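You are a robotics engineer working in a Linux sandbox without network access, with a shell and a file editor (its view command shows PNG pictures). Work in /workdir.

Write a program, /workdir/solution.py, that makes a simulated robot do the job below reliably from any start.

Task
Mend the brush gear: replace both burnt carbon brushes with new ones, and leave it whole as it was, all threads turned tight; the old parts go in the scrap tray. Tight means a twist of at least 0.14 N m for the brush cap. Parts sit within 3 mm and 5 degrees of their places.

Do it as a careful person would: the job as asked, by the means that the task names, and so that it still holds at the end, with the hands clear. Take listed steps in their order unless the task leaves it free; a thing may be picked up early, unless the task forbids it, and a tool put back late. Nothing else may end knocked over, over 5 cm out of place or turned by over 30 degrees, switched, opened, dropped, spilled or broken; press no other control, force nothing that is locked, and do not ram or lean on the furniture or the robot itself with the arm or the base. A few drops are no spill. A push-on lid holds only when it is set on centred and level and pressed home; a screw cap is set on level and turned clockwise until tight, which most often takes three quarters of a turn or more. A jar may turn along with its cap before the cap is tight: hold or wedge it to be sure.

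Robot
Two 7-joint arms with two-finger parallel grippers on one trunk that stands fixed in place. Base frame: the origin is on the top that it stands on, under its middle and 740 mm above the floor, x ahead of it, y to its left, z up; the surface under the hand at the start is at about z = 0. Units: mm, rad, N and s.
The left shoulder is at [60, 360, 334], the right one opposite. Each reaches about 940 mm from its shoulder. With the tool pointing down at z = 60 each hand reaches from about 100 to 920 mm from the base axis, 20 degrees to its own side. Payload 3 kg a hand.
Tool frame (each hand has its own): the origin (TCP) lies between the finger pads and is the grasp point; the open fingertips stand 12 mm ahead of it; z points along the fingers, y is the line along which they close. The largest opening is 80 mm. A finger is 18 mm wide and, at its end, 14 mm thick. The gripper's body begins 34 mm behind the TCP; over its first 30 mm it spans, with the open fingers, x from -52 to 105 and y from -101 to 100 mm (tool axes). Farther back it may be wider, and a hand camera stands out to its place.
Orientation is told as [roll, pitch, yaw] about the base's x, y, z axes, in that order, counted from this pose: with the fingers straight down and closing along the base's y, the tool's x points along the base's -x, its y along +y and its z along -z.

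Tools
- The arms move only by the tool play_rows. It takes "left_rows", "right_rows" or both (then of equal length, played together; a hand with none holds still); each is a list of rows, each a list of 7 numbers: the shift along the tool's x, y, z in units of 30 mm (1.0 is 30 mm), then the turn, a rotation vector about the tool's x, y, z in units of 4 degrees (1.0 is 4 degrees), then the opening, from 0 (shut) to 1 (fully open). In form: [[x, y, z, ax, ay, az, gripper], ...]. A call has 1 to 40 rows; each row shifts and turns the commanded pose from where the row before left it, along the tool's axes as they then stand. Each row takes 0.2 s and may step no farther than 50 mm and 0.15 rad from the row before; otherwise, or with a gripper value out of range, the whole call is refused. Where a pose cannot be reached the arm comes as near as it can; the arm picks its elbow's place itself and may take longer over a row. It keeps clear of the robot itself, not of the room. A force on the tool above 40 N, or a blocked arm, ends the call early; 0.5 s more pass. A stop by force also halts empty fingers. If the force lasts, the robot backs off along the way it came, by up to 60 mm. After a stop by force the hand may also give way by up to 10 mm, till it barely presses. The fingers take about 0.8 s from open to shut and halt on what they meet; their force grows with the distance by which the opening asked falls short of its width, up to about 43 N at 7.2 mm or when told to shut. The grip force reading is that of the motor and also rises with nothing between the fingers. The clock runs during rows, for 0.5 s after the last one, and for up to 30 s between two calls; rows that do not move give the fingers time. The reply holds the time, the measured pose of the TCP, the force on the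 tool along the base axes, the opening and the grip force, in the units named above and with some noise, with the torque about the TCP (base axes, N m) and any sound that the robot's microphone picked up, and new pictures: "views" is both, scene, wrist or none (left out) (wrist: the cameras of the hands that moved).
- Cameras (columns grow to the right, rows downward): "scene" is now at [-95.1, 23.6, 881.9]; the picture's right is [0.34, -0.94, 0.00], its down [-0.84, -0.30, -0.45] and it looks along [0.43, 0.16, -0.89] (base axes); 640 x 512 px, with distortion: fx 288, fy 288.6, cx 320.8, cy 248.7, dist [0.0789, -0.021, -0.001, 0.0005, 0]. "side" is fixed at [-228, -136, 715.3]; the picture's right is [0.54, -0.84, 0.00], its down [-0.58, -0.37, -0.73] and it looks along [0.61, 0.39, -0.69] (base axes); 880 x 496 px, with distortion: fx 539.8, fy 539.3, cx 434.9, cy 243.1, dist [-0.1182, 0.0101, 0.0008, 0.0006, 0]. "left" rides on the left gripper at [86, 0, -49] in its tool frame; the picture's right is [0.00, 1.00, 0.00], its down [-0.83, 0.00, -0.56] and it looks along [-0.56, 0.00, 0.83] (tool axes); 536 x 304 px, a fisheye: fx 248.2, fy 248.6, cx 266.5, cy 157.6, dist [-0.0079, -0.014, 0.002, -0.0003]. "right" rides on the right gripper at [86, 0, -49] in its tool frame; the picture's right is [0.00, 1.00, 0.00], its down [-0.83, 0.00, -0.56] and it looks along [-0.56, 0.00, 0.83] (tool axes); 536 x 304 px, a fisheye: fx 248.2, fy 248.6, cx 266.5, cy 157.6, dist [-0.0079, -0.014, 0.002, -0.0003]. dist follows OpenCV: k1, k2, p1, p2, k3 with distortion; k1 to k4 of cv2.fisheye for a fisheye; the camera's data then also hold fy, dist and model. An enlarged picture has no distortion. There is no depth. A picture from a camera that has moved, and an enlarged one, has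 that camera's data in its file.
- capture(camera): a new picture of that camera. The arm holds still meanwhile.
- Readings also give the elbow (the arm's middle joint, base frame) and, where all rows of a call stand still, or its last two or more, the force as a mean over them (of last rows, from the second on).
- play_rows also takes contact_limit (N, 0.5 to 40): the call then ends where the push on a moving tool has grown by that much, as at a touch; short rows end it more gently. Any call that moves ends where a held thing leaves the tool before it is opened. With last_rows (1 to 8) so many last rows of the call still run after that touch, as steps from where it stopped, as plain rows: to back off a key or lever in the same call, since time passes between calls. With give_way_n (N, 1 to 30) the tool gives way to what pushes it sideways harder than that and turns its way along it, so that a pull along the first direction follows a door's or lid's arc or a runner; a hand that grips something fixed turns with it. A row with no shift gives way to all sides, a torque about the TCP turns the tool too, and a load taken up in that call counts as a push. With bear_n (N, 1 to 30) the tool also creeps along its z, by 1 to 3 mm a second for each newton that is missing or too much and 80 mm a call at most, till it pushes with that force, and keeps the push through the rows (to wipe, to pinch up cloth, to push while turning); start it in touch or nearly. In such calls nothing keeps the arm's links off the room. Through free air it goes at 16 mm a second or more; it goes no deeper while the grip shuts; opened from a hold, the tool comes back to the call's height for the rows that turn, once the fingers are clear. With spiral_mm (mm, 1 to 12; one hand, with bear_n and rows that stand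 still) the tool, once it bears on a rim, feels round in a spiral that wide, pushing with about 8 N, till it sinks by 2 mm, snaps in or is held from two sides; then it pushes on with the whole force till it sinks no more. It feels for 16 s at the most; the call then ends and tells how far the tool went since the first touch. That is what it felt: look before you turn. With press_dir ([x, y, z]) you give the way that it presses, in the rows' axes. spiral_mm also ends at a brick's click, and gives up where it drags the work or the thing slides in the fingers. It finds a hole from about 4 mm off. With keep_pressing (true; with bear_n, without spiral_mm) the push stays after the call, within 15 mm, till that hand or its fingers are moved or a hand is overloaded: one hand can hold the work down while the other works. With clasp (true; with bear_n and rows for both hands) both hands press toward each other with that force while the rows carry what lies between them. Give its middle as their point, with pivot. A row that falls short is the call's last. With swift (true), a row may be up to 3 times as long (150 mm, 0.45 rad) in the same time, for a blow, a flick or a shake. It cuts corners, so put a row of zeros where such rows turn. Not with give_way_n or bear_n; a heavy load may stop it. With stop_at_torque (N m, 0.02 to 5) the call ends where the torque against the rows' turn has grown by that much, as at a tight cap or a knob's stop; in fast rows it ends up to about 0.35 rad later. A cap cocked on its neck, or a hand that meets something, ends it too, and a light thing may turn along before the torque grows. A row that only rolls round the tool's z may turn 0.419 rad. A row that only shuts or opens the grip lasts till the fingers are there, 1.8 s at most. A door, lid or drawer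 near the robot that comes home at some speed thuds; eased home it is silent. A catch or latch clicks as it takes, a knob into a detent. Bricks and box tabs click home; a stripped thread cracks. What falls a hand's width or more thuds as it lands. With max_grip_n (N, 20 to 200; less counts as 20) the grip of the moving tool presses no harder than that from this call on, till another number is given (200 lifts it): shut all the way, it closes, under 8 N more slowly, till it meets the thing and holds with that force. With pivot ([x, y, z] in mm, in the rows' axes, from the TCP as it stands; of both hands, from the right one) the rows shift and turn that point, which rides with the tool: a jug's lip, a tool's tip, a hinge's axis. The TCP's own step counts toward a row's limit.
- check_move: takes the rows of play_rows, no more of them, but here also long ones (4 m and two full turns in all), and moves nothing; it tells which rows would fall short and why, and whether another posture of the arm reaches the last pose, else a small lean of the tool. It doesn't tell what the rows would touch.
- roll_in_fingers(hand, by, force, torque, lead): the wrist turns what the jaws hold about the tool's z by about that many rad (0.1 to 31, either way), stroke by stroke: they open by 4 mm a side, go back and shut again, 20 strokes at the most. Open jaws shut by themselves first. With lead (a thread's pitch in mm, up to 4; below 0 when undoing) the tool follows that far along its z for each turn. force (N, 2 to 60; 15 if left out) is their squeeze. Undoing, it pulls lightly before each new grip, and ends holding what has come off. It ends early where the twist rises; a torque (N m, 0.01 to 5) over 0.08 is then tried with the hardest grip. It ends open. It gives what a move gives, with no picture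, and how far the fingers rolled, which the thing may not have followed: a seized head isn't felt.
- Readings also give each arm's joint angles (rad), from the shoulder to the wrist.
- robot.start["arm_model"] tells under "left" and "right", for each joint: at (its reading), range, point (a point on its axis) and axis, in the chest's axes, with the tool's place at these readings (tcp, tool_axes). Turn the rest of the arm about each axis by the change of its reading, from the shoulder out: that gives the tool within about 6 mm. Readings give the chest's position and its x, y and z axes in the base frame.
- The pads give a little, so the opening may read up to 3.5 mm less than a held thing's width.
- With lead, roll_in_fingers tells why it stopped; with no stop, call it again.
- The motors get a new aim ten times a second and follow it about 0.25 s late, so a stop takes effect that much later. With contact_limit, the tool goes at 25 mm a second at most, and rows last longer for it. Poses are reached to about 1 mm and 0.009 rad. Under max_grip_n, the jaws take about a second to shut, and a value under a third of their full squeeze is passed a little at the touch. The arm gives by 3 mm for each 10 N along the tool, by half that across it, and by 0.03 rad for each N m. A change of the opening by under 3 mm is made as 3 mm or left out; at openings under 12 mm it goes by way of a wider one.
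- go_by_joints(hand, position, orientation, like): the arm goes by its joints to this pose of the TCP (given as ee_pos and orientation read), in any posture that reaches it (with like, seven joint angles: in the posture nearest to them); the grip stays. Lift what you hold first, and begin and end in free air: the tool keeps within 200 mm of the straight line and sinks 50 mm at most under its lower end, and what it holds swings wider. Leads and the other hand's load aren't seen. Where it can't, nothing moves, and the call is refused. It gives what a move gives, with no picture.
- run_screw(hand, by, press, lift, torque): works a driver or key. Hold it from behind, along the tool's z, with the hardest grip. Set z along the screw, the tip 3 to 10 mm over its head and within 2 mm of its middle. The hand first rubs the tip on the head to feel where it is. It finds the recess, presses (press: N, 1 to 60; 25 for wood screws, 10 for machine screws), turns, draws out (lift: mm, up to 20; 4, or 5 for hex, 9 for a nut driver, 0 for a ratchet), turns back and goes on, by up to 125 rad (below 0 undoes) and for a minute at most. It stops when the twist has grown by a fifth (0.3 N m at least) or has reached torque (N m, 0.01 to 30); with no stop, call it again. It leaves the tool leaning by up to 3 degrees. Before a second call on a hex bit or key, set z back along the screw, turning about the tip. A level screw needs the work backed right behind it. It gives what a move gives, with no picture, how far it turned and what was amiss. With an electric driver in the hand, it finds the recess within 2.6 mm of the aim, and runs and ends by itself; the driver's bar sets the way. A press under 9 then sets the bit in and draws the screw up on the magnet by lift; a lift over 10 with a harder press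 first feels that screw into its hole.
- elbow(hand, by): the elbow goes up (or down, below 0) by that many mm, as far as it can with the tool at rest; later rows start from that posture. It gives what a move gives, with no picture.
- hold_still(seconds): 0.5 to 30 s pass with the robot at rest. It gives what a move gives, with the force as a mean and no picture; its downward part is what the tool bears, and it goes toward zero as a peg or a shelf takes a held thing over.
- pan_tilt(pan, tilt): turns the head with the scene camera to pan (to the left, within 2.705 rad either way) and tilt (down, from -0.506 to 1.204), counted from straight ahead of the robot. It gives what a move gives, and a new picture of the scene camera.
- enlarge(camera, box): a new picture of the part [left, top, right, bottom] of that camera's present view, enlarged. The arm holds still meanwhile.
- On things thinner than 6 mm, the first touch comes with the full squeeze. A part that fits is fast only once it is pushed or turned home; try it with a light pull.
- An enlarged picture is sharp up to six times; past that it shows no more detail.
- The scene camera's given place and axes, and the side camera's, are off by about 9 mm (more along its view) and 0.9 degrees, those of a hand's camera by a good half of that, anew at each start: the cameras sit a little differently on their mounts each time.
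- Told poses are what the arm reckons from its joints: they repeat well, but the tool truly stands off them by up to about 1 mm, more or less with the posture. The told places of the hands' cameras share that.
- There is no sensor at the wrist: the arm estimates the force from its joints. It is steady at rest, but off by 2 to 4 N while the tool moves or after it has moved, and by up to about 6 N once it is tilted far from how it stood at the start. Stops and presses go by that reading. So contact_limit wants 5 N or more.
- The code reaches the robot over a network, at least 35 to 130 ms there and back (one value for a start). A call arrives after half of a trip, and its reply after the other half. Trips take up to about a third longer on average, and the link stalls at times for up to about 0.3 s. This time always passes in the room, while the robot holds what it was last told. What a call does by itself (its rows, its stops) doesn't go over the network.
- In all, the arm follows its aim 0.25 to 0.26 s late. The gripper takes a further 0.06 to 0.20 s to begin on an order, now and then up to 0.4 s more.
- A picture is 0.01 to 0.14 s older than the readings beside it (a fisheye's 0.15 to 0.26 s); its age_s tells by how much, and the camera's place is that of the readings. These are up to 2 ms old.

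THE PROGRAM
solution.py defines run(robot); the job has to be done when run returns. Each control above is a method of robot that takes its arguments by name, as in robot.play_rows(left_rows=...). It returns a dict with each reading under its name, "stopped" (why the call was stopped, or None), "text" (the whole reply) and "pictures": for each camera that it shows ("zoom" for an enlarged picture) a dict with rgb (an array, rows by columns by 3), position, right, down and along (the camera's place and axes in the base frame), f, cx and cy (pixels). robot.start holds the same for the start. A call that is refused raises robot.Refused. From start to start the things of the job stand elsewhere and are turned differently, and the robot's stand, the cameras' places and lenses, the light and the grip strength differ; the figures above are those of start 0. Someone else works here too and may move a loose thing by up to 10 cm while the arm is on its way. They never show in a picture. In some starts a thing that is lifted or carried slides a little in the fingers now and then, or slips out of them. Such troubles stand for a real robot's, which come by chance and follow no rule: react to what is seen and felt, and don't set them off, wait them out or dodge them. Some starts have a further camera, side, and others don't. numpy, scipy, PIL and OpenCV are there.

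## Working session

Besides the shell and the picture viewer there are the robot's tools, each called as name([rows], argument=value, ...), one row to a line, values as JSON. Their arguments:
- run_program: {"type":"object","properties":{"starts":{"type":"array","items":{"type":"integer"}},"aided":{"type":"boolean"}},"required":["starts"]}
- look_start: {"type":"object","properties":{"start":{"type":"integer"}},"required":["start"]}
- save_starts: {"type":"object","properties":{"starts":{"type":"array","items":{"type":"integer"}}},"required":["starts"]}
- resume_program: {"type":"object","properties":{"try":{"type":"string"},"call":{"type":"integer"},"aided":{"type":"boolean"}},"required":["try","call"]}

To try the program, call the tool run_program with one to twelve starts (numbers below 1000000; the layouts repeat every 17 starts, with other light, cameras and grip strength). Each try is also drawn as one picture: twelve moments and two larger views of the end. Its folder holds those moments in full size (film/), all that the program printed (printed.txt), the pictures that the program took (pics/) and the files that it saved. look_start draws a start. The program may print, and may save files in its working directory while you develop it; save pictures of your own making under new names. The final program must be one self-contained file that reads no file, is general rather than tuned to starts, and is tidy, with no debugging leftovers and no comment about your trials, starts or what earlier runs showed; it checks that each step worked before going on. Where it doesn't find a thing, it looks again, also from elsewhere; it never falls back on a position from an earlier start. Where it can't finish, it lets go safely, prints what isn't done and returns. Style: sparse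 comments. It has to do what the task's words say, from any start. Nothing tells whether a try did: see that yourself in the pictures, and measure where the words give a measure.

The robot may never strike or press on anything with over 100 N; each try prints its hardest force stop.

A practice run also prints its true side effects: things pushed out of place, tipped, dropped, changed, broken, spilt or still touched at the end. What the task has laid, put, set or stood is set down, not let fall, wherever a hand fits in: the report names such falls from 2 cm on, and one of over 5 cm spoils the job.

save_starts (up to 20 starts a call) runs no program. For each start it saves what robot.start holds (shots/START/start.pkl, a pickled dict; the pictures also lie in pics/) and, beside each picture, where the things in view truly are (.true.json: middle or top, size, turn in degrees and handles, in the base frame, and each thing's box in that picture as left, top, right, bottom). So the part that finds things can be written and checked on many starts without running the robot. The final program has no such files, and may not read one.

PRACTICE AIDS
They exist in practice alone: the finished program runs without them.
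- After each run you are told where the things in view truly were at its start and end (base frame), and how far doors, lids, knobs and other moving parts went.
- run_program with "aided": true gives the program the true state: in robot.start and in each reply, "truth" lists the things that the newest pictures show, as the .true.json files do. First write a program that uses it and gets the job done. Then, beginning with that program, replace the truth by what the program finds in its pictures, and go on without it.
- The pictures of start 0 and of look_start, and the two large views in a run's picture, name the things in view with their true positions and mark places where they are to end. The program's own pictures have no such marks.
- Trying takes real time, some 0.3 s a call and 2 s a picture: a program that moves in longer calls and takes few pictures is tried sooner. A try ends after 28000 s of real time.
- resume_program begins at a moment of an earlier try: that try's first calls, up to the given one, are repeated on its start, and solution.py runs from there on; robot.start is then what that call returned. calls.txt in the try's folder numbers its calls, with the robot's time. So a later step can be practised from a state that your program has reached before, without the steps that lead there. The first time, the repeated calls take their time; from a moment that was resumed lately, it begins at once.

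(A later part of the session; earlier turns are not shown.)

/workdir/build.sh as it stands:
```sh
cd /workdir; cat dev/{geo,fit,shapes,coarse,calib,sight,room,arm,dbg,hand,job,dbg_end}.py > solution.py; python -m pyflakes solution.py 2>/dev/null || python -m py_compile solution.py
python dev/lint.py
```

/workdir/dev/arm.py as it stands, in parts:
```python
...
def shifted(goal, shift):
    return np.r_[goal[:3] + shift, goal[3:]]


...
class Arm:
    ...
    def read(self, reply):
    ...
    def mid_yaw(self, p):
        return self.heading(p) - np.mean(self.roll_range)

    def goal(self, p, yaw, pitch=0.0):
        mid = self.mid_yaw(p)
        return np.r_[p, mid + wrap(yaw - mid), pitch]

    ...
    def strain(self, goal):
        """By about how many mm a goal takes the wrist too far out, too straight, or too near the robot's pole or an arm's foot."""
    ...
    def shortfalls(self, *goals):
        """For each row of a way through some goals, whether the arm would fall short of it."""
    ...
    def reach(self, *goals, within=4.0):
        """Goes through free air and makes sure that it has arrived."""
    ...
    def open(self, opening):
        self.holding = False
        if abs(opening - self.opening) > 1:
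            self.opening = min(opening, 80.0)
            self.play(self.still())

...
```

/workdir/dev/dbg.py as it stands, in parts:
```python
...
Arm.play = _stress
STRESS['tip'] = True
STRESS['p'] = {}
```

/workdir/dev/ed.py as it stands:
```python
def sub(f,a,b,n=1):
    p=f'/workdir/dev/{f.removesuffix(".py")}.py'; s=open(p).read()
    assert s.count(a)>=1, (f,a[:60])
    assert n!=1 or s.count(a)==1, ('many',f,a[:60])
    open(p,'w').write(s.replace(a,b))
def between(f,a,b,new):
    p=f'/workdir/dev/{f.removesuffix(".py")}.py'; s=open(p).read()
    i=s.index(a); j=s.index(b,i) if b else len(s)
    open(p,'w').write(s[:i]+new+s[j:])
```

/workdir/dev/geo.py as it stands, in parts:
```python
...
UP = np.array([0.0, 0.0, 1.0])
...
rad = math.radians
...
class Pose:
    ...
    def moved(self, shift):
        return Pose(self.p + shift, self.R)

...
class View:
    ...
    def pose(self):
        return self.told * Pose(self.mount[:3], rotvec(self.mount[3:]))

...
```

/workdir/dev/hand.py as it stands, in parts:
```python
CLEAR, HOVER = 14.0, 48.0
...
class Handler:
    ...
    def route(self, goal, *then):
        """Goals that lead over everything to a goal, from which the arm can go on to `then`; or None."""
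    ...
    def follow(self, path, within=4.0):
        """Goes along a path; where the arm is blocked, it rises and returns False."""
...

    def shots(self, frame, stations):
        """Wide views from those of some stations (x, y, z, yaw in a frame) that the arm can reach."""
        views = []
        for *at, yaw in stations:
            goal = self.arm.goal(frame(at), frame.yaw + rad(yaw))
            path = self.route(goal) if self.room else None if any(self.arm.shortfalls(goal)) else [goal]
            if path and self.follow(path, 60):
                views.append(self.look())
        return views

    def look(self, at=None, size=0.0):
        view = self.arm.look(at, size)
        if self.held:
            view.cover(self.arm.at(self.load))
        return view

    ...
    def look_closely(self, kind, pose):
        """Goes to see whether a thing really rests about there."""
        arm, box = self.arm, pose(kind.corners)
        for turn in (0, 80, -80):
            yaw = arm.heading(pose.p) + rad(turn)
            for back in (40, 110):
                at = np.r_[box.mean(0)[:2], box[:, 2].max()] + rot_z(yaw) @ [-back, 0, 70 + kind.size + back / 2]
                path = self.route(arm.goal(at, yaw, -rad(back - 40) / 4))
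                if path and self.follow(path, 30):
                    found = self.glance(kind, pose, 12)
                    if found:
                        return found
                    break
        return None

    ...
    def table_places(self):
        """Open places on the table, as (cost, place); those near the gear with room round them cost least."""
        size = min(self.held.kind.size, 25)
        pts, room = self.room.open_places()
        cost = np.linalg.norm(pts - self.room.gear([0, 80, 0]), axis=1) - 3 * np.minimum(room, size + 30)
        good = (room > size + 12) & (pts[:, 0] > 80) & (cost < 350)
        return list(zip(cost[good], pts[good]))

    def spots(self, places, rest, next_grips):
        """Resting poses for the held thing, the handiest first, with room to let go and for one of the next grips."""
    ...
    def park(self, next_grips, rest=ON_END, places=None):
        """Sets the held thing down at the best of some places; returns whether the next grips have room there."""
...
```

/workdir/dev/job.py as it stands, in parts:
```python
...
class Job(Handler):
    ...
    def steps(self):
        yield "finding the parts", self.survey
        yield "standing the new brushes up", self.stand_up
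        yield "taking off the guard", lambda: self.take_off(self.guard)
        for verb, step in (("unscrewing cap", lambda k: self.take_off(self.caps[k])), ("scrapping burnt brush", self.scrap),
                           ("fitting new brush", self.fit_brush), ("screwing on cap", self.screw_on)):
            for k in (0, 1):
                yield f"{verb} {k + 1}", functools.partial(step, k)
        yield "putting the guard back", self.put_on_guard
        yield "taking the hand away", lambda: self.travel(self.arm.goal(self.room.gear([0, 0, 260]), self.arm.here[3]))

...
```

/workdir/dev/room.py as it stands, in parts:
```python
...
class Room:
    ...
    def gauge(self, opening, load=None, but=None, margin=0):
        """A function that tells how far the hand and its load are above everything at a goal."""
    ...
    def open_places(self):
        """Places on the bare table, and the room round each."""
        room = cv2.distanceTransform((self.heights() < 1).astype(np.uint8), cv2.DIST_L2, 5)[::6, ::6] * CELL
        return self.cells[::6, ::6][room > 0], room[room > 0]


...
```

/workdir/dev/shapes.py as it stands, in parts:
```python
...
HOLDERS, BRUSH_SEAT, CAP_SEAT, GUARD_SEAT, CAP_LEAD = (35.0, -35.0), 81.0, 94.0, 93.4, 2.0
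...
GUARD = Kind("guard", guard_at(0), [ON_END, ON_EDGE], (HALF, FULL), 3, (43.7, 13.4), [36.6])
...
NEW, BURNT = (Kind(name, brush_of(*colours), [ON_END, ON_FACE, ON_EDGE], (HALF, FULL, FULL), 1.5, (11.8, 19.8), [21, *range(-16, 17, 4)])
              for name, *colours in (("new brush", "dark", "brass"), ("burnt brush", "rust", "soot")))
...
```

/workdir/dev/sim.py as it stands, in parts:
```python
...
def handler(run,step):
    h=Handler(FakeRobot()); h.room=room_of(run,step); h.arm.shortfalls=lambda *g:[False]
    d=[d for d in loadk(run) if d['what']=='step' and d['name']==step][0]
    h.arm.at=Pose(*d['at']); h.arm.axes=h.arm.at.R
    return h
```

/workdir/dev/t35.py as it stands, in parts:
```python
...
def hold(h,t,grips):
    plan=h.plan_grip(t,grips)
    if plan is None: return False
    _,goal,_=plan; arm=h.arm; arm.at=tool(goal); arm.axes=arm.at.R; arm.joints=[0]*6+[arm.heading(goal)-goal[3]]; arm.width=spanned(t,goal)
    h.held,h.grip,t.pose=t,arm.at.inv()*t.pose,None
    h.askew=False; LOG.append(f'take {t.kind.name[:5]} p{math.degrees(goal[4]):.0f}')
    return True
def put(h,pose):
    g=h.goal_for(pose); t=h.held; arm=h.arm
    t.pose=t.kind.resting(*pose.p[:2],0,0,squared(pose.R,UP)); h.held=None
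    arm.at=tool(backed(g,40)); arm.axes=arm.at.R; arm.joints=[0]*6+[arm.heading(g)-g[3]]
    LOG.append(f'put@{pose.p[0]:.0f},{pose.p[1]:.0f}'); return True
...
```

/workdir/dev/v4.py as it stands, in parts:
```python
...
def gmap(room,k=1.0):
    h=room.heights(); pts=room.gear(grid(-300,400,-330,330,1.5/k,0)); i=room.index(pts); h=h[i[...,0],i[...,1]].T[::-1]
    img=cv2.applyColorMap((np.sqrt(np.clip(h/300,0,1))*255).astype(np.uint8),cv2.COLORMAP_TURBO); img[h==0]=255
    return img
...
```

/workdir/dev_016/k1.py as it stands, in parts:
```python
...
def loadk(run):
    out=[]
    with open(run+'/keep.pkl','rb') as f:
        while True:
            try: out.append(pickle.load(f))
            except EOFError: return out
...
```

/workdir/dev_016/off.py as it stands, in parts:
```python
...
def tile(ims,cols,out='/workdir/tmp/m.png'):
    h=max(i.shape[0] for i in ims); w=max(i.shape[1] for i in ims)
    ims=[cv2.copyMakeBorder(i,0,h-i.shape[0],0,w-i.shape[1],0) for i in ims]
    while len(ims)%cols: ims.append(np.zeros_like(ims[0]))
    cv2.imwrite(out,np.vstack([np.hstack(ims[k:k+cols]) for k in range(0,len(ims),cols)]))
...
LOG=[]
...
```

```bash
cd /workdir/dev; cat > e28.py <<'E'
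from ed import *
between('hand.py','    def table_places(self','    def spots(','''    def table_places(self):
        """Open places on the table, as (cost, place): best are roomy ones near the gear, with no new brush on the way."""
        size, start = min(self.held.kind.size, 25), self.arm.at.p * [1, 1, 0]
        pts, room = self.room.open_places()
        cost = np.linalg.norm(pts - self.room.gear([0, 80, 0]), axis=1) - 3 * np.minimum(room, size + 30)
        good = (room > size + 12) & (pts[:, 0] > 80) & (cost < 350)
        ways = np.linspace(start, pts, 30)
        for brush in self.room.things:
            if brush.kind is NEW and brush.pose and not brush.seated:
                cost += 160 * (np.linalg.norm((ways - brush.pose.p)[..., :2], axis=-1).min(0) < self.held.kind.size + 10)
        return list(zip(cost[good], pts[good]))

''')
E
python e28.py; cat > t38.py <<'E'
import sys; sys.argv=['x','0','b']
exec(open('t35.py').read().split('rng=')[0])
best={}
for r in sorted(glob.glob('/workdir/runs/03[3-9]_*')+glob.glob('/workdir/runs/04*')):
    try:
        if any(d.get('name')=='taking off the guard' for d in loadk(r)): best[int(r.split('start')[1])%17]=r
    except Exception: pass
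ims=[]
for L,r in sorted(best.items()):
    h=handler(r,'taking off the guard'); room=h.room
    h.arm.shortfalls=lambda *g:[max(h.arm.strain(x) for x in g[-2:])>60]
    h.set_down=lambda p:put(h,p); LOG.clear()
    room.things[0].pose=room.gear.moved(GUARD_SEAT*UP)
    for t in room.things[:5]: t.seat=t.pose
    for t in room.things[:3]:
        yaw=room.gear.yaw if t.kind is GUARD else h.arm.mid_yaw(t.pose.p)+rad(135)
        hold(h,t,lambda t:[(0,h.arm.goal(t.pose([0,0,t.kind.hold]),yaw))]) or print('no hold')
        h.park(h.square_grips)
    im=gmap(room,0.75); cv2.putText(im,str(L),(5,20),0,0.6,(0,0,0),2); ims.append(im); print(L,r[-11:],LOG[1::2],flush=True)
tile(ims,5)
E
python t38.py | grep -v NOTE
```

```text
0 /040_start0 ['put@286,-104', 'put@214,184', 'put@286,202']
1 /040_start1 ['put@214,166', 'put@286,256', 'put@340,-68']
2 /035_start2 ['put@160,76', 'put@268,238', 'put@304,310']
3 /040_start3 ['put@178,148', 'put@304,328', 'put@430,220']
4 /037_start4 ['put@178,94', 'put@286,256', 'put@304,328']
5 /038_start5 ['put@214,166', 'put@304,328', 'put@448,292']
6 /035_start6 ['put@250,202', 'put@304,-104', 'put@322,-158']
7 /036_start7 ['put@250,202', 'put@304,328', 'put@286,-104']
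8 /035_start8 ['put@232,184', 'put@304,328', 'put@286,-104']
9 /036_start9 ['put@268,220', 'put@358,-50', 'put@304,-104']
10 037_start10 ['put@178,130', 'put@322,346', 'put@286,292']
11 040_start11 ['put@142,76', 'put@268,238', 'put@304,328']
12 037_start46 ['put@178,130', 'put@304,-86', 'put@304,328']
13 040_start13 ['put@178,130', 'put@268,238', 'put@286,364']
14 037_start31 ['put@304,328', 'put@250,220', 'put@304,-104']
16 040_start16 ['put@232,184', 'put@304,328', 'put@430,238']
```

View /workdir/tmp/m.png

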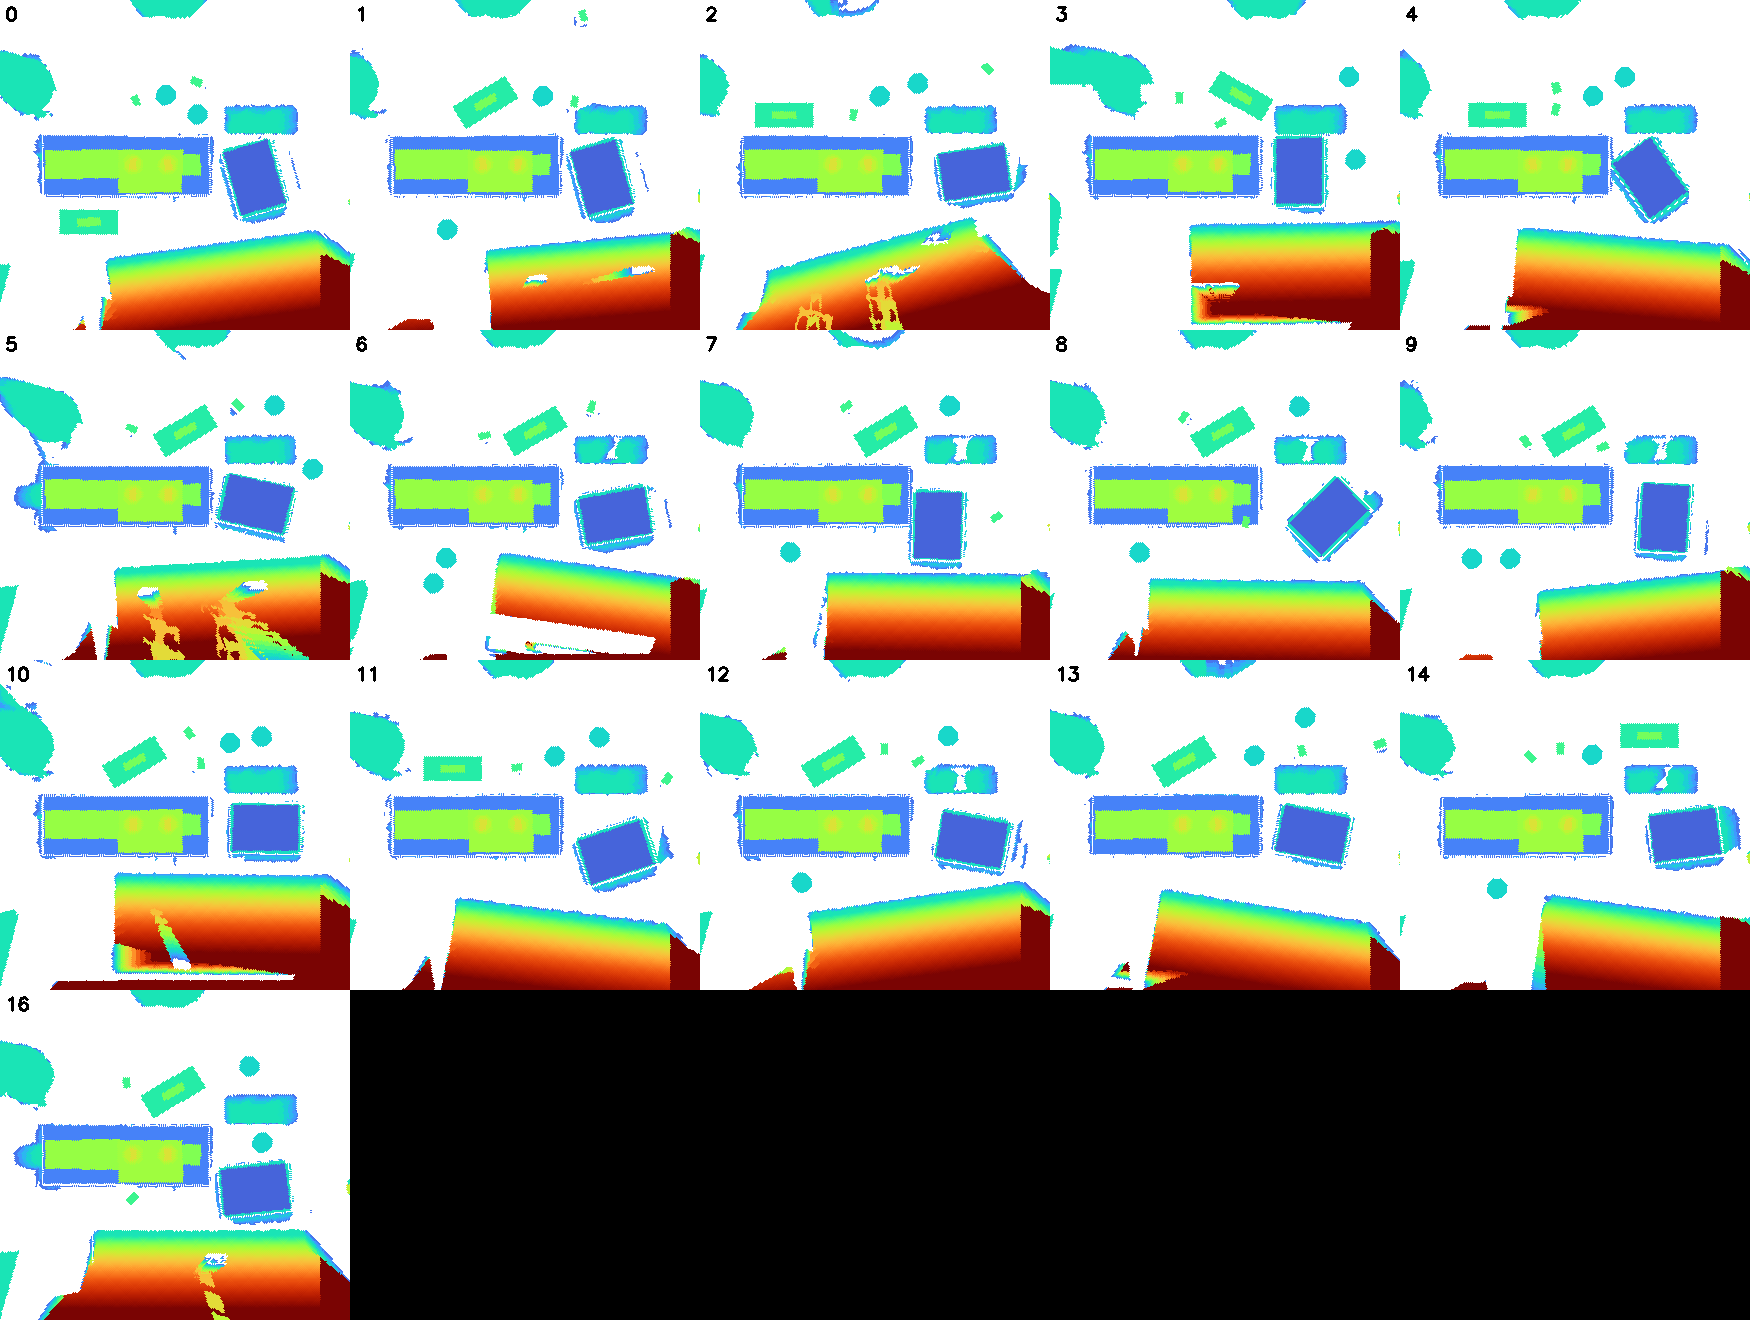

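```bash
cd /workdir/dev; cat > e29.py <<'E'
from ed import *
between('hand.py','    def shots(self','    def look(self, at=None','''    def visit(self, goal):
        """Goes to a place to look from, or higher up if something stands there; False if the arm cannot."""
        if self.room:
            path = self.route(shifted(goal, max(0, CLEAR - self.room.gauge(80, self.load, margin=12)(goal)) * UP))
        else:
            path = None if any(self.arm.shortfalls(goal)) else [goal]
        return path is not None and self.follow(path, 60)

    def shots(self, frame, stations):
        """Wide views from those of some stations (x, y, z, yaw in a frame) that the arm can reach."""
        return [self.look() for *at, yaw in stations if self.visit(self.arm.goal(frame(at), frame.yaw + rad(yaw)))]

''')
sub('hand.py','''                path = self.route(arm.goal(at, yaw, -rad(back - 40) / 4))
                if path and self.follow(path, 30):
''','''                if self.visit(arm.goal(at, yaw, -rad(back - 40) / 4)):
''')
sub('dbg.py',"STRESS['tip'] = True","STRESS['tip'] = False")
sub('dbg.py',"STRESS['p'] = {}","STRESS['p'] = {'new brush': 0.7, 'burnt brush': 0.3}")
E
python e29.py; cd ..; bash build.sh
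```

```text
attr? 1057 job __dict__
unused: ['VERBOSE', 'TRUTH']
```

run_program(starts=[0,2,3,4,6,9,15,16], aided=true)

```text
start 0: the program ran to its end; ended at 537 s after 295 calls; force stops 0; side effects: none; picture: runs/041_start0/film.png
truly, at the start (base frame, mm): new carbon brush middle [179.0, 134.0, 23.0], turned -106.0 degrees; new carbon brush middle [239.0, 246.0, 23.0], turned 113.0 degrees; brush guard middle [290.0, 64.0, 104.0], turned -135.0 degrees; scrap top [456.0, 192.0, 4.0], turned 151.0 degrees; leaflet middle [568.0, -24.0, 133.0], turned -127.0 degrees; yellow coil middle [523.0, 460.0, 12.0], turned -116.0 degrees; blue coil middle [590.0, 392.0, 12.0], turned -139.0 degrees; blue coil middle [590.0, 534.0, 12.0], turned -150.0 degrees; hand nut middle [633.0, 315.0, 8.0], turned -135.0 degrees; scrap tray middle [456.0, 192.0, 15.0], turned 151.0 degrees; red coil middle [654.0, 463.0, 12.0], turned -155.0 degrees; connection board middle [721.0, 368.0, 9.0], turned -135.0 degrees
truly, at the end (base frame, mm): new carbon brush middle [314.0, 88.0, 81.0], turned -135.0 degrees; new carbon brush middle [463.0, 29.0, 6.0], turned 78.0 degrees; brush cap middle [340.0, 338.0, 14.0], turned 166.0 degrees; brush cap middle [287.0, 202.0, 14.0], turned 135.0 degrees; brush guard middle [286.0, -105.0, 30.0], turned -135.0 degrees; burnt carbon brush middle [484.0, 179.0, 27.0], turned -135.0 degrees; burnt carbon brush middle [435.0, 205.0, 27.0], turned -135.0 degrees; scrap top [456.0, 192.0, 4.0], turned 151.0 degrees; scrap tray middle [456.0, 192.0, 15.0], turned 151.0 degrees; leaflet middle [568.0, -24.0, 133.0], turned -127.0 degrees
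test drop fitting new brush 1 [215. 123. 154.]
LOST a part has slipped from the fingers
lost new brush [214.2 123.1 134.4] yaw65.6 z[  0.  -0. 100.] 258.3
found new brush [191.4 145.6  10. ] yaw37.1 z[-60.  80.   0.] 273.5
test drop fitting new brush 2 [278.  35. 157.]
LOST a part has slipped from the fingers
lost new brush [279.2  34.3 135.8] yaw29.2 z[ -0.   0. 100.] 517.1
found new brush [464.7  30.5   6. ] yaw38.4 z[78. 62.  0.] 531.8
Stopped: the hand cannot get at a new brush. Not done: fitting new brush 2, screwing on cap 1, screwing on cap 2, putting the guard back, taking the hand away.

start 2: the program ran to its end; ended at 291 s after 152 calls; force stops 0; side effects: none; picture: runs/041_start2/film.png
truly, at the start (base frame, mm): new carbon brush middle [259.0, 173.0, 23.0], turned 34.0 degrees; new carbon brush middle [384.0, 428.0, 23.0], turned -92.0 degrees; brush guard middle [325.0, 99.0, 104.0], turned -135.0 degrees; scrap top [512.0, 263.0, 4.0], turned 54.0 degrees; yellow coil middle [559.0, 495.0, 12.0], turned -116.0 degrees; blue coil middle [626.0, 428.0, 12.0], turned -139.0 degrees; leaflet middle [550.0, -36.0, 133.0], turned -120.0 degrees; blue coil middle [626.0, 569.0, 12.0], turned -150.0 degrees; red coil middle [689.0, 499.0, 12.0], turned -155.0 degrees; scrap tray middle [512.0, 263.0, 15.0], turned 54.0 degrees; hand nut middle [668.0, 350.0, 8.0], turned -135.0 degrees; connection board middle [757.0, 403.0, 9.0], turned -135.0 degrees
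truly, at the end (base frame, mm): new carbon brush middle [259.0, 173.0, 23.0], turned 34.0 degrees; new carbon brush middle [384.0, 428.0, 23.0], turned -92.0 degrees; brush cap middle [268.0, 240.0, 14.0], turned 77.0 degrees; brush cap middle [296.0, 313.0, 14.0], turned -135.0 degrees; brush guard middle [162.0, 76.0, 30.0], turned -135.0 degrees; burnt carbon brush middle [350.0, 124.0, 81.0], turned -134.0 degrees; burnt carbon brush middle [301.0, 74.0, 81.0], turned -135.0 degrees; scrap top [512.0, 263.0, 4.0], turned 54.0 degrees; leaflet middle [550.0, -36.0, 133.0], turned -120.0 degrees
test drop scrapping burnt brush 1 [348. 125. 128.]
LOST a part has slipped from the fingers
lost burnt brush [348.4 125.4 106.9] yaw45.4 z[ -0.  -0. 100.] 198.7
Stopped: a burnt brush cannot be found. Not done: scrapping burnt brush 1, scrapping burnt brush 2, fitting new brush 1, fitting new brush 2, screwing on cap 1, screwing on cap 2, putting the guard back, taking the hand away.

start 3: the program ran to its end; ended at 614 s after 356 calls; force stops 1, the hardest at 40 N; side effects: none; picture: runs/041_start3/film.png
truly, at the start (base frame, mm): new carbon brush middle [94.0, 56.0, 23.0], turned -133.0 degrees; new carbon brush middle [189.0, 81.0, 23.0], turned 163.0 degrees; brush guard middle [219.0, -7.0, 104.0], turned -135.0 degrees; scrap top [369.0, 123.0, 4.0], turned 135.0 degrees; leaflet middle [510.0, -24.0, 133.0], turned -135.0 degrees; blue coil middle [520.0, 322.0, 12.0], turned -139.0 degrees; hand nut middle [562.0, 244.0, 8.0], turned -135.0 degrees; red coil middle [583.0, 392.0, 12.0], turned -155.0 degrees; connection board middle [651.0, 297.0, 9.0], turned -135.0 degrees; yellow coil middle [453.0, 389.0, 12.0], turned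 -116.0 degrees; blue coil middle [520.0, 463.0, 12.0], turned -150.0 degrees; scrap tray middle [369.0, 123.0, 15.0], turned 135.0 degrees
truly, at the end (base frame, mm): new carbon brush middle [194.0, -32.0, 81.0], turned -135.0 degrees; new carbon brush middle [243.0, 18.0, 81.0], turned -135.0 degrees; brush guard middle [219.0, -7.0, 104.0], turned -135.0 degrees; burnt carbon brush middle [388.0, 104.0, 27.0], turned -135.0 degrees; burnt carbon brush middle [351.0, 143.0, 27.0], turned -135.0 degrees; scrap top [369.0, 123.0, 4.0], turned 135.0 degrees; scrap tray middle [369.0, 123.0, 15.0], turned 135.0 degrees; leaflet middle [510.0, -24.0, 133.0], turned -135.0 degrees
test drop fitting new brush 2 [163.  -4. 156.]
LOST a part has slipped from the fingers
lost new brush [162.6  -3.5 134.5] yaw-79.6 z[ -0.   0. 100.] 283.2
found new brush [154.6  31.7   6. ] yaw158.5 z[74. 67.  0.] 304.0
end 614.0

start 4: the program ran to its end; ended at 372 s after 221 calls; force stops 0; side effects: none; picture: runs/041_start4/film.png
truly, at the start (base frame, mm): new carbon brush middle [225.0, 216.0, 23.0], turned -112.0 degrees; new carbon brush middle [255.0, 184.0, 23.0], turned 30.0 degrees; brush guard middle [325.0, 99.0, 104.0], turned -135.0 degrees; scrap top [485.0, 221.0, 4.0], turned 169.0 degrees; leaflet middle [596.0, 25.0, 133.0], turned -140.0 degrees; scrap tray middle [485.0, 221.0, 15.0], turned 169.0 degrees; yellow coil middle [559.0, 495.0, 12.0], turned -116.0 degrees
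truly, at the end (base frame, mm): new carbon brush middle [225.0, 216.0, 23.0], turned -112.0 degrees; new carbon brush middle [524.0, 129.0, 10.0], turned 119.0 degrees; brush cap middle [287.0, 256.0, 14.0], turned 167.0 degrees; brush cap middle [305.0, 328.0, 14.0], turned -133.0 degrees; brush guard middle [179.0, 95.0, 30.0], turned -135.0 degrees; burnt carbon brush middle [511.0, 213.0, 27.0], turned -135.0 degrees; burnt carbon brush middle [460.0, 225.0, 27.0], turned -135.0 degrees; scrap top [485.0, 221.0, 4.0], turned 169.0 degrees; leaflet middle [596.0, 25.0, 133.0], turned -140.0 degrees; scrap tray middle [485.0, 221.0, 15.0], turned 169.0 degrees; hand nut middle [668.0, 350.0, 8.0], turned -135.0 degrees; blue coil middle [626.0, 428.0, 12.0], turned -139.0 degrees
test drop scrapping burnt brush 1 [348. 124. 129.]
LOST a part has slipped from the fingers
lost burnt brush [348.2 124.3 107.8] yaw45.1 z[  0.   0. 100.] 197.5
found burnt brush [347.8 124.3  81. ] yaw45.2 z[  0.   0. 100.] 211.8
test drop scrapping burnt brush 2 [300.  74. 117.]
LOST a part has slipped from the fingers
lost burnt brush [299.2  73.8  96.2] yaw45.0 z[  0.  -0. 100.] 250.1
found burnt brush [298.8  73.9  83. ] yaw45.2 z[  0.   0. 100.] 301.5
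test drop fitting new brush 1 [348. 123. 156.]
LOST a part has slipped from the fingers
lost new brush [347.4 123.4 134.9] yaw44.6 z[  0.  -0. 100.] 340.9
found new brush [521.5 129.2  10. ] yaw118.8 z[88. 48.  0.] 366.4
Stopped: the hand cannot get at a new brush. Not done: fitting new brush 1, fitting new brush 2, screwing on cap 1, screwing on cap 2, putting the guard back, taking the hand away.

start 6: the program ran to its end; ended at 501 s after 301 calls; force stops 0; side effects: none; picture: runs/041_start6/film.png
truly, at the start (base frame, mm): new carbon brush middle [294.0, 317.0, 23.0], turned -151.0 degrees; new carbon brush middle [184.0, 124.0, 23.0], turned 146.0 degrees; brush guard middle [290.0, 64.0, 104.0], turned -135.0 degrees; scrap top [481.0, 197.0, 4.0], turned -124.0 degrees; leaflet middle [601.0, 29.0, 133.0], turned -143.0 degrees; yellow coil middle [523.0, 460.0, 12.0], turned -116.0 degrees; blue coil middle [590.0, 392.0, 12.0], turned -139.0 degrees; blue coil middle [590.0, 534.0, 12.0], turned -150.0 degrees
truly, at the end (base frame, mm): new carbon brush middle [265.0, 39.0, 81.0], turned -134.0 degrees; new carbon brush middle [315.0, 89.0, 81.0], turned 45.0 degrees; brush guard middle [290.0, 64.0, 104.0], turned -134.0 degrees; burnt carbon brush middle [467.0, 177.0, 27.0], turned -135.0 degrees; burnt carbon brush middle [498.0, 219.0, 27.0], turned -135.0 degrees; scrap top [481.0, 197.0, 4.0], turned -124.0 degrees; scrap tray middle [481.0, 197.0, 15.0], turned -124.0 degrees; leaflet middle [601.0, 29.0, 133.0], turned -143.0 degrees
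test drop scrapping burnt brush 2 [268.  37. 108.]
test drop fitting new brush 2 [295. 315. 156.]
LOST a part has slipped from the fingers
lost new brush [295.5 314.7 134.7] yaw30.2 z[  0.  -0. 100.] 281.1
found new brush [295.8 316.1  23. ] yaw31.2 z[  0.   0. 100.] 288.7
end 501.0

start 9: the program ran to its end; ended at 639 s after 425 calls; force stops 0; side effects: none; picture: runs/041_start9/film.png
truly, at the start (base frame, mm): new carbon brush middle [215.0, 138.0, 23.0], turned -101.0 degrees; new carbon brush middle [330.0, 239.0, 23.0], turned -20.0 degrees; brush guard middle [325.0, 99.0, 104.0], turned -135.0 degrees; scrap top [518.0, 227.0, 4.0], turned 132.0 degrees; leaflet middle [655.0, 48.0, 133.0], turned -129.0 degrees; yellow coil middle [559.0, 495.0, 12.0], turned -116.0 degrees; blue coil middle [626.0, 428.0, 12.0], turned -139.0 degrees; blue coil middle [626.0, 569.0, 12.0], turned -150.0 degrees; red coil middle [689.0, 499.0, 12.0], turned -155.0 degrees; hand nut middle [668.0, 350.0, 8.0], turned -135.0 degrees; scrap tray middle [518.0, 227.0, 15.0], turned 132.0 degrees; connection board middle [757.0, 403.0, 9.0], turned -135.0 degrees
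truly, at the end (base frame, mm): new carbon brush middle [215.0, 138.0, 23.0], turned -101.0 degrees; new carbon brush middle [216.0, 204.0, 10.0], turned -33.0 degrees; brush cap middle [337.0, -167.0, 14.0], turned 137.0 degrees; brush cap middle [395.0, -92.0, 14.0], turned 170.0 degrees; brush guard middle [342.0, -49.0, 30.0], turned -135.0 degrees; burnt carbon brush middle [536.0, 210.0, 27.0], turned -135.0 degrees; burnt carbon brush middle [501.0, 247.0, 27.0], turned -135.0 degrees; scrap top [519.0, 227.0, 4.0], turned 132.0 degrees; scrap tray middle [519.0, 227.0, 15.0], turned 132.0 degrees
test drop scrapping burnt brush 1 [538. 206. 114.]
LOST a part has slipped from the fingers
lost burnt brush [535.4 206.3  92.1] yaw44.9 z[ -0.  -0. 100.] 210.9
found burnt brush [533.1 205.5  27. ] yaw44.8 z[  0.   0. 100.] 237.9
test drop fitting new brush 1 [349. 122. 156.]
LOST a part has slipped from the fingers
lost new brush [349.1 122.7 135.2] yaw-135.2 z[ -0.  -0. 100.] 303.8
found new brush [344.9  80.5  84. ] yaw-123.7 z[ 83. -55.   0.] 318.5
CLINGS
Stopped: a new brush cannot be taken squarely. Not done: fitting new brush 1, fitting new brush 2, screwing on cap 1, screwing on cap 2, putting the guard back, taking the hand away.

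start 15: the program ran to its end; ended at 288 s after 167 calls; force stops 0; side effects: br burnt1 was dropped, not set down; picture: runs/041_start15/film.png
truly, at the start (base frame, mm): new carbon brush middle [382.0, -24.0, 23.0], turned -84.0 degrees; new carbon brush middle [241.0, 256.0, 23.0], turned 0.0 degrees; brush guard middle [290.0, 64.0, 104.0], turned -135.0 degrees; scrap top [490.0, 194.0, 4.0], turned -147.0 degrees; leaflet middle [556.0, -63.0, 133.0], turned -142.0 degrees; yellow coil middle [523.0, 460.0, 12.0], turned -116.0 degrees; blue coil middle [590.0, 392.0, 12.0], turned -139.0 degrees; blue coil middle [590.0, 534.0, 12.0], turned -150.0 degrees; red coil middle [654.0, 463.0, 12.0], turned -155.0 degrees; hand nut middle [633.0, 315.0, 8.0], turned -135.0 degrees; scrap tray middle [490.0, 194.0, 15.0], turned -147.0 degrees; connection board middle [721.0, 368.0, 9.0], turned -135.0 degrees
truly, at the end (base frame, mm): new carbon brush middle [382.0, -24.0, 23.0], turned -84.0 degrees; new carbon brush middle [241.0, 256.0, 23.0], turned 0.0 degrees; brush cap middle [304.0, 328.0, 14.0], turned -133.0 degrees; brush cap middle [268.0, -123.0, 14.0], turned 106.0 degrees; brush guard middle [178.0, 129.0, 30.0], turned -105.0 degrees; burnt carbon brush middle [470.0, 182.0, 27.0], turned -135.0 degrees; burnt carbon brush middle [366.0, 205.0, 6.0], turned 113.0 degrees; scrap top [491.0, 194.0, 4.0], turned -147.0 degrees; scrap tray middle [491.0, 194.0, 15.0], turned -147.0 degrees; leaflet middle [556.0, -63.0, 133.0], turned -142.0 degrees; hand nut middle [633.0, 315.0, 8.0], turned -135.0 degrees; blue coil middle [590.0, 392.0, 12.0], turned -139.0 degrees; yellow coil middle [523.0, 460.0, 12.0], turned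 -116.0 degrees; connection board middle [721.0, 368.0, 9.0], turned -135.0 degrees; red coil middle [654.0, 463.0, 12.0], turned -155.0 degrees
test drop scrapping burnt brush 1 [316.  89. 134.]
LOST a part has slipped from the fingers
lost burnt brush [316.   89.3 113.3] yaw45.3 z[  0.   0. 100.] 195.7
found burnt brush [315.7  89.1  83. ] yaw45.2 z[  0.   0. 100.] 210.1
test drop scrapping burnt brush 2 [429. 150. 150.]
LOST a part has slipped from the fingers
lost burnt brush [428.8 150.  129.2] yaw45.1 z[ -0.   0. 100.] 249.8
found burnt brush [366.9 205.5   6. ] yaw-6.7 z[ 99. -12.   0.] 281.4
Stopped: the hand cannot get at a burnt brush. Not done: scrapping burnt brush 2, fitting new brush 1, fitting new brush 2, screwing on cap 1, screwing on cap 2, putting the guard back, taking the hand away.

start 16: the program ran to its end; ended at 479 s after 278 calls; force stops 0; side effects: none; picture: runs/041_start16/film.png
truly, at the start (base frame, mm): new carbon brush middle [154.0, 131.0, 23.0], turned -133.0 degrees; new carbon brush middle [326.0, -24.0, 23.0], turned 0.0 degrees; brush guard middle [290.0, 64.0, 104.0], turned -135.0 degrees; scrap top [487.0, 162.0, 4.0], turned -129.0 degrees; leaflet middle [539.0, -44.0, 133.0], turned -135.0 degrees; yellow coil middle [523.0, 460.0, 12.0], turned -116.0 degrees; blue coil middle [590.0, 392.0, 12.0], turned -139.0 degrees; hand nut middle [633.0, 315.0, 8.0], turned -135.0 degrees; blue coil middle [590.0, 534.0, 12.0], turned -150.0 degrees; red coil middle [654.0, 463.0, 12.0], turned -155.0 degrees; scrap tray middle [487.0, 162.0, 15.0], turned -129.0 degrees; connection board middle [721.0, 368.0, 9.0], turned -135.0 degrees
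truly, at the end (base frame, mm): new carbon brush middle [154.0, 131.0, 23.0], turned -133.0 degrees; new carbon brush middle [279.0, 60.0, 86.0], turned -133.0 degrees; brush cap middle [296.0, 331.0, 14.0], turned -134.0 degrees; brush cap middle [430.0, 239.0, 14.0], turned 135.0 degrees; brush guard middle [233.0, 185.0, 30.0], turned -105.0 degrees; burnt carbon brush middle [471.0, 143.0, 27.0], turned -135.0 degrees; burnt carbon brush middle [505.0, 182.0, 27.0], turned -135.0 degrees; scrap top [487.0, 162.0, 4.0], turned -129.0 degrees; leaflet middle [539.0, -44.0, 133.0], turned -135.0 degrees; scrap tray middle [487.0, 162.0, 15.0], turned -129.0 degrees
test drop scrapping burnt brush 1 [383. 118. 150.]
LOST a part has slipped from the fingers
lost burnt brush [382.1 117.2 129.4] yaw45.0 z[  0.   0. 100.] 204.9
found burnt brush [380.8 116.5  31. ] yaw43.9 z[  0.   0. 100.] 236.9
test drop fitting new brush 1 [313.  89. 156.]
LOST a part has slipped from the fingers
lost new brush [314.1  89.2 134.4] yaw44.8 z[ -0.   0. 100.] 300.9
Stopped: a new brush cannot be found. Not done: fitting new brush 1, fitting new brush 2, screwing on cap 1, screwing on cap 2, putting the guard back, taking the hand away.
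```

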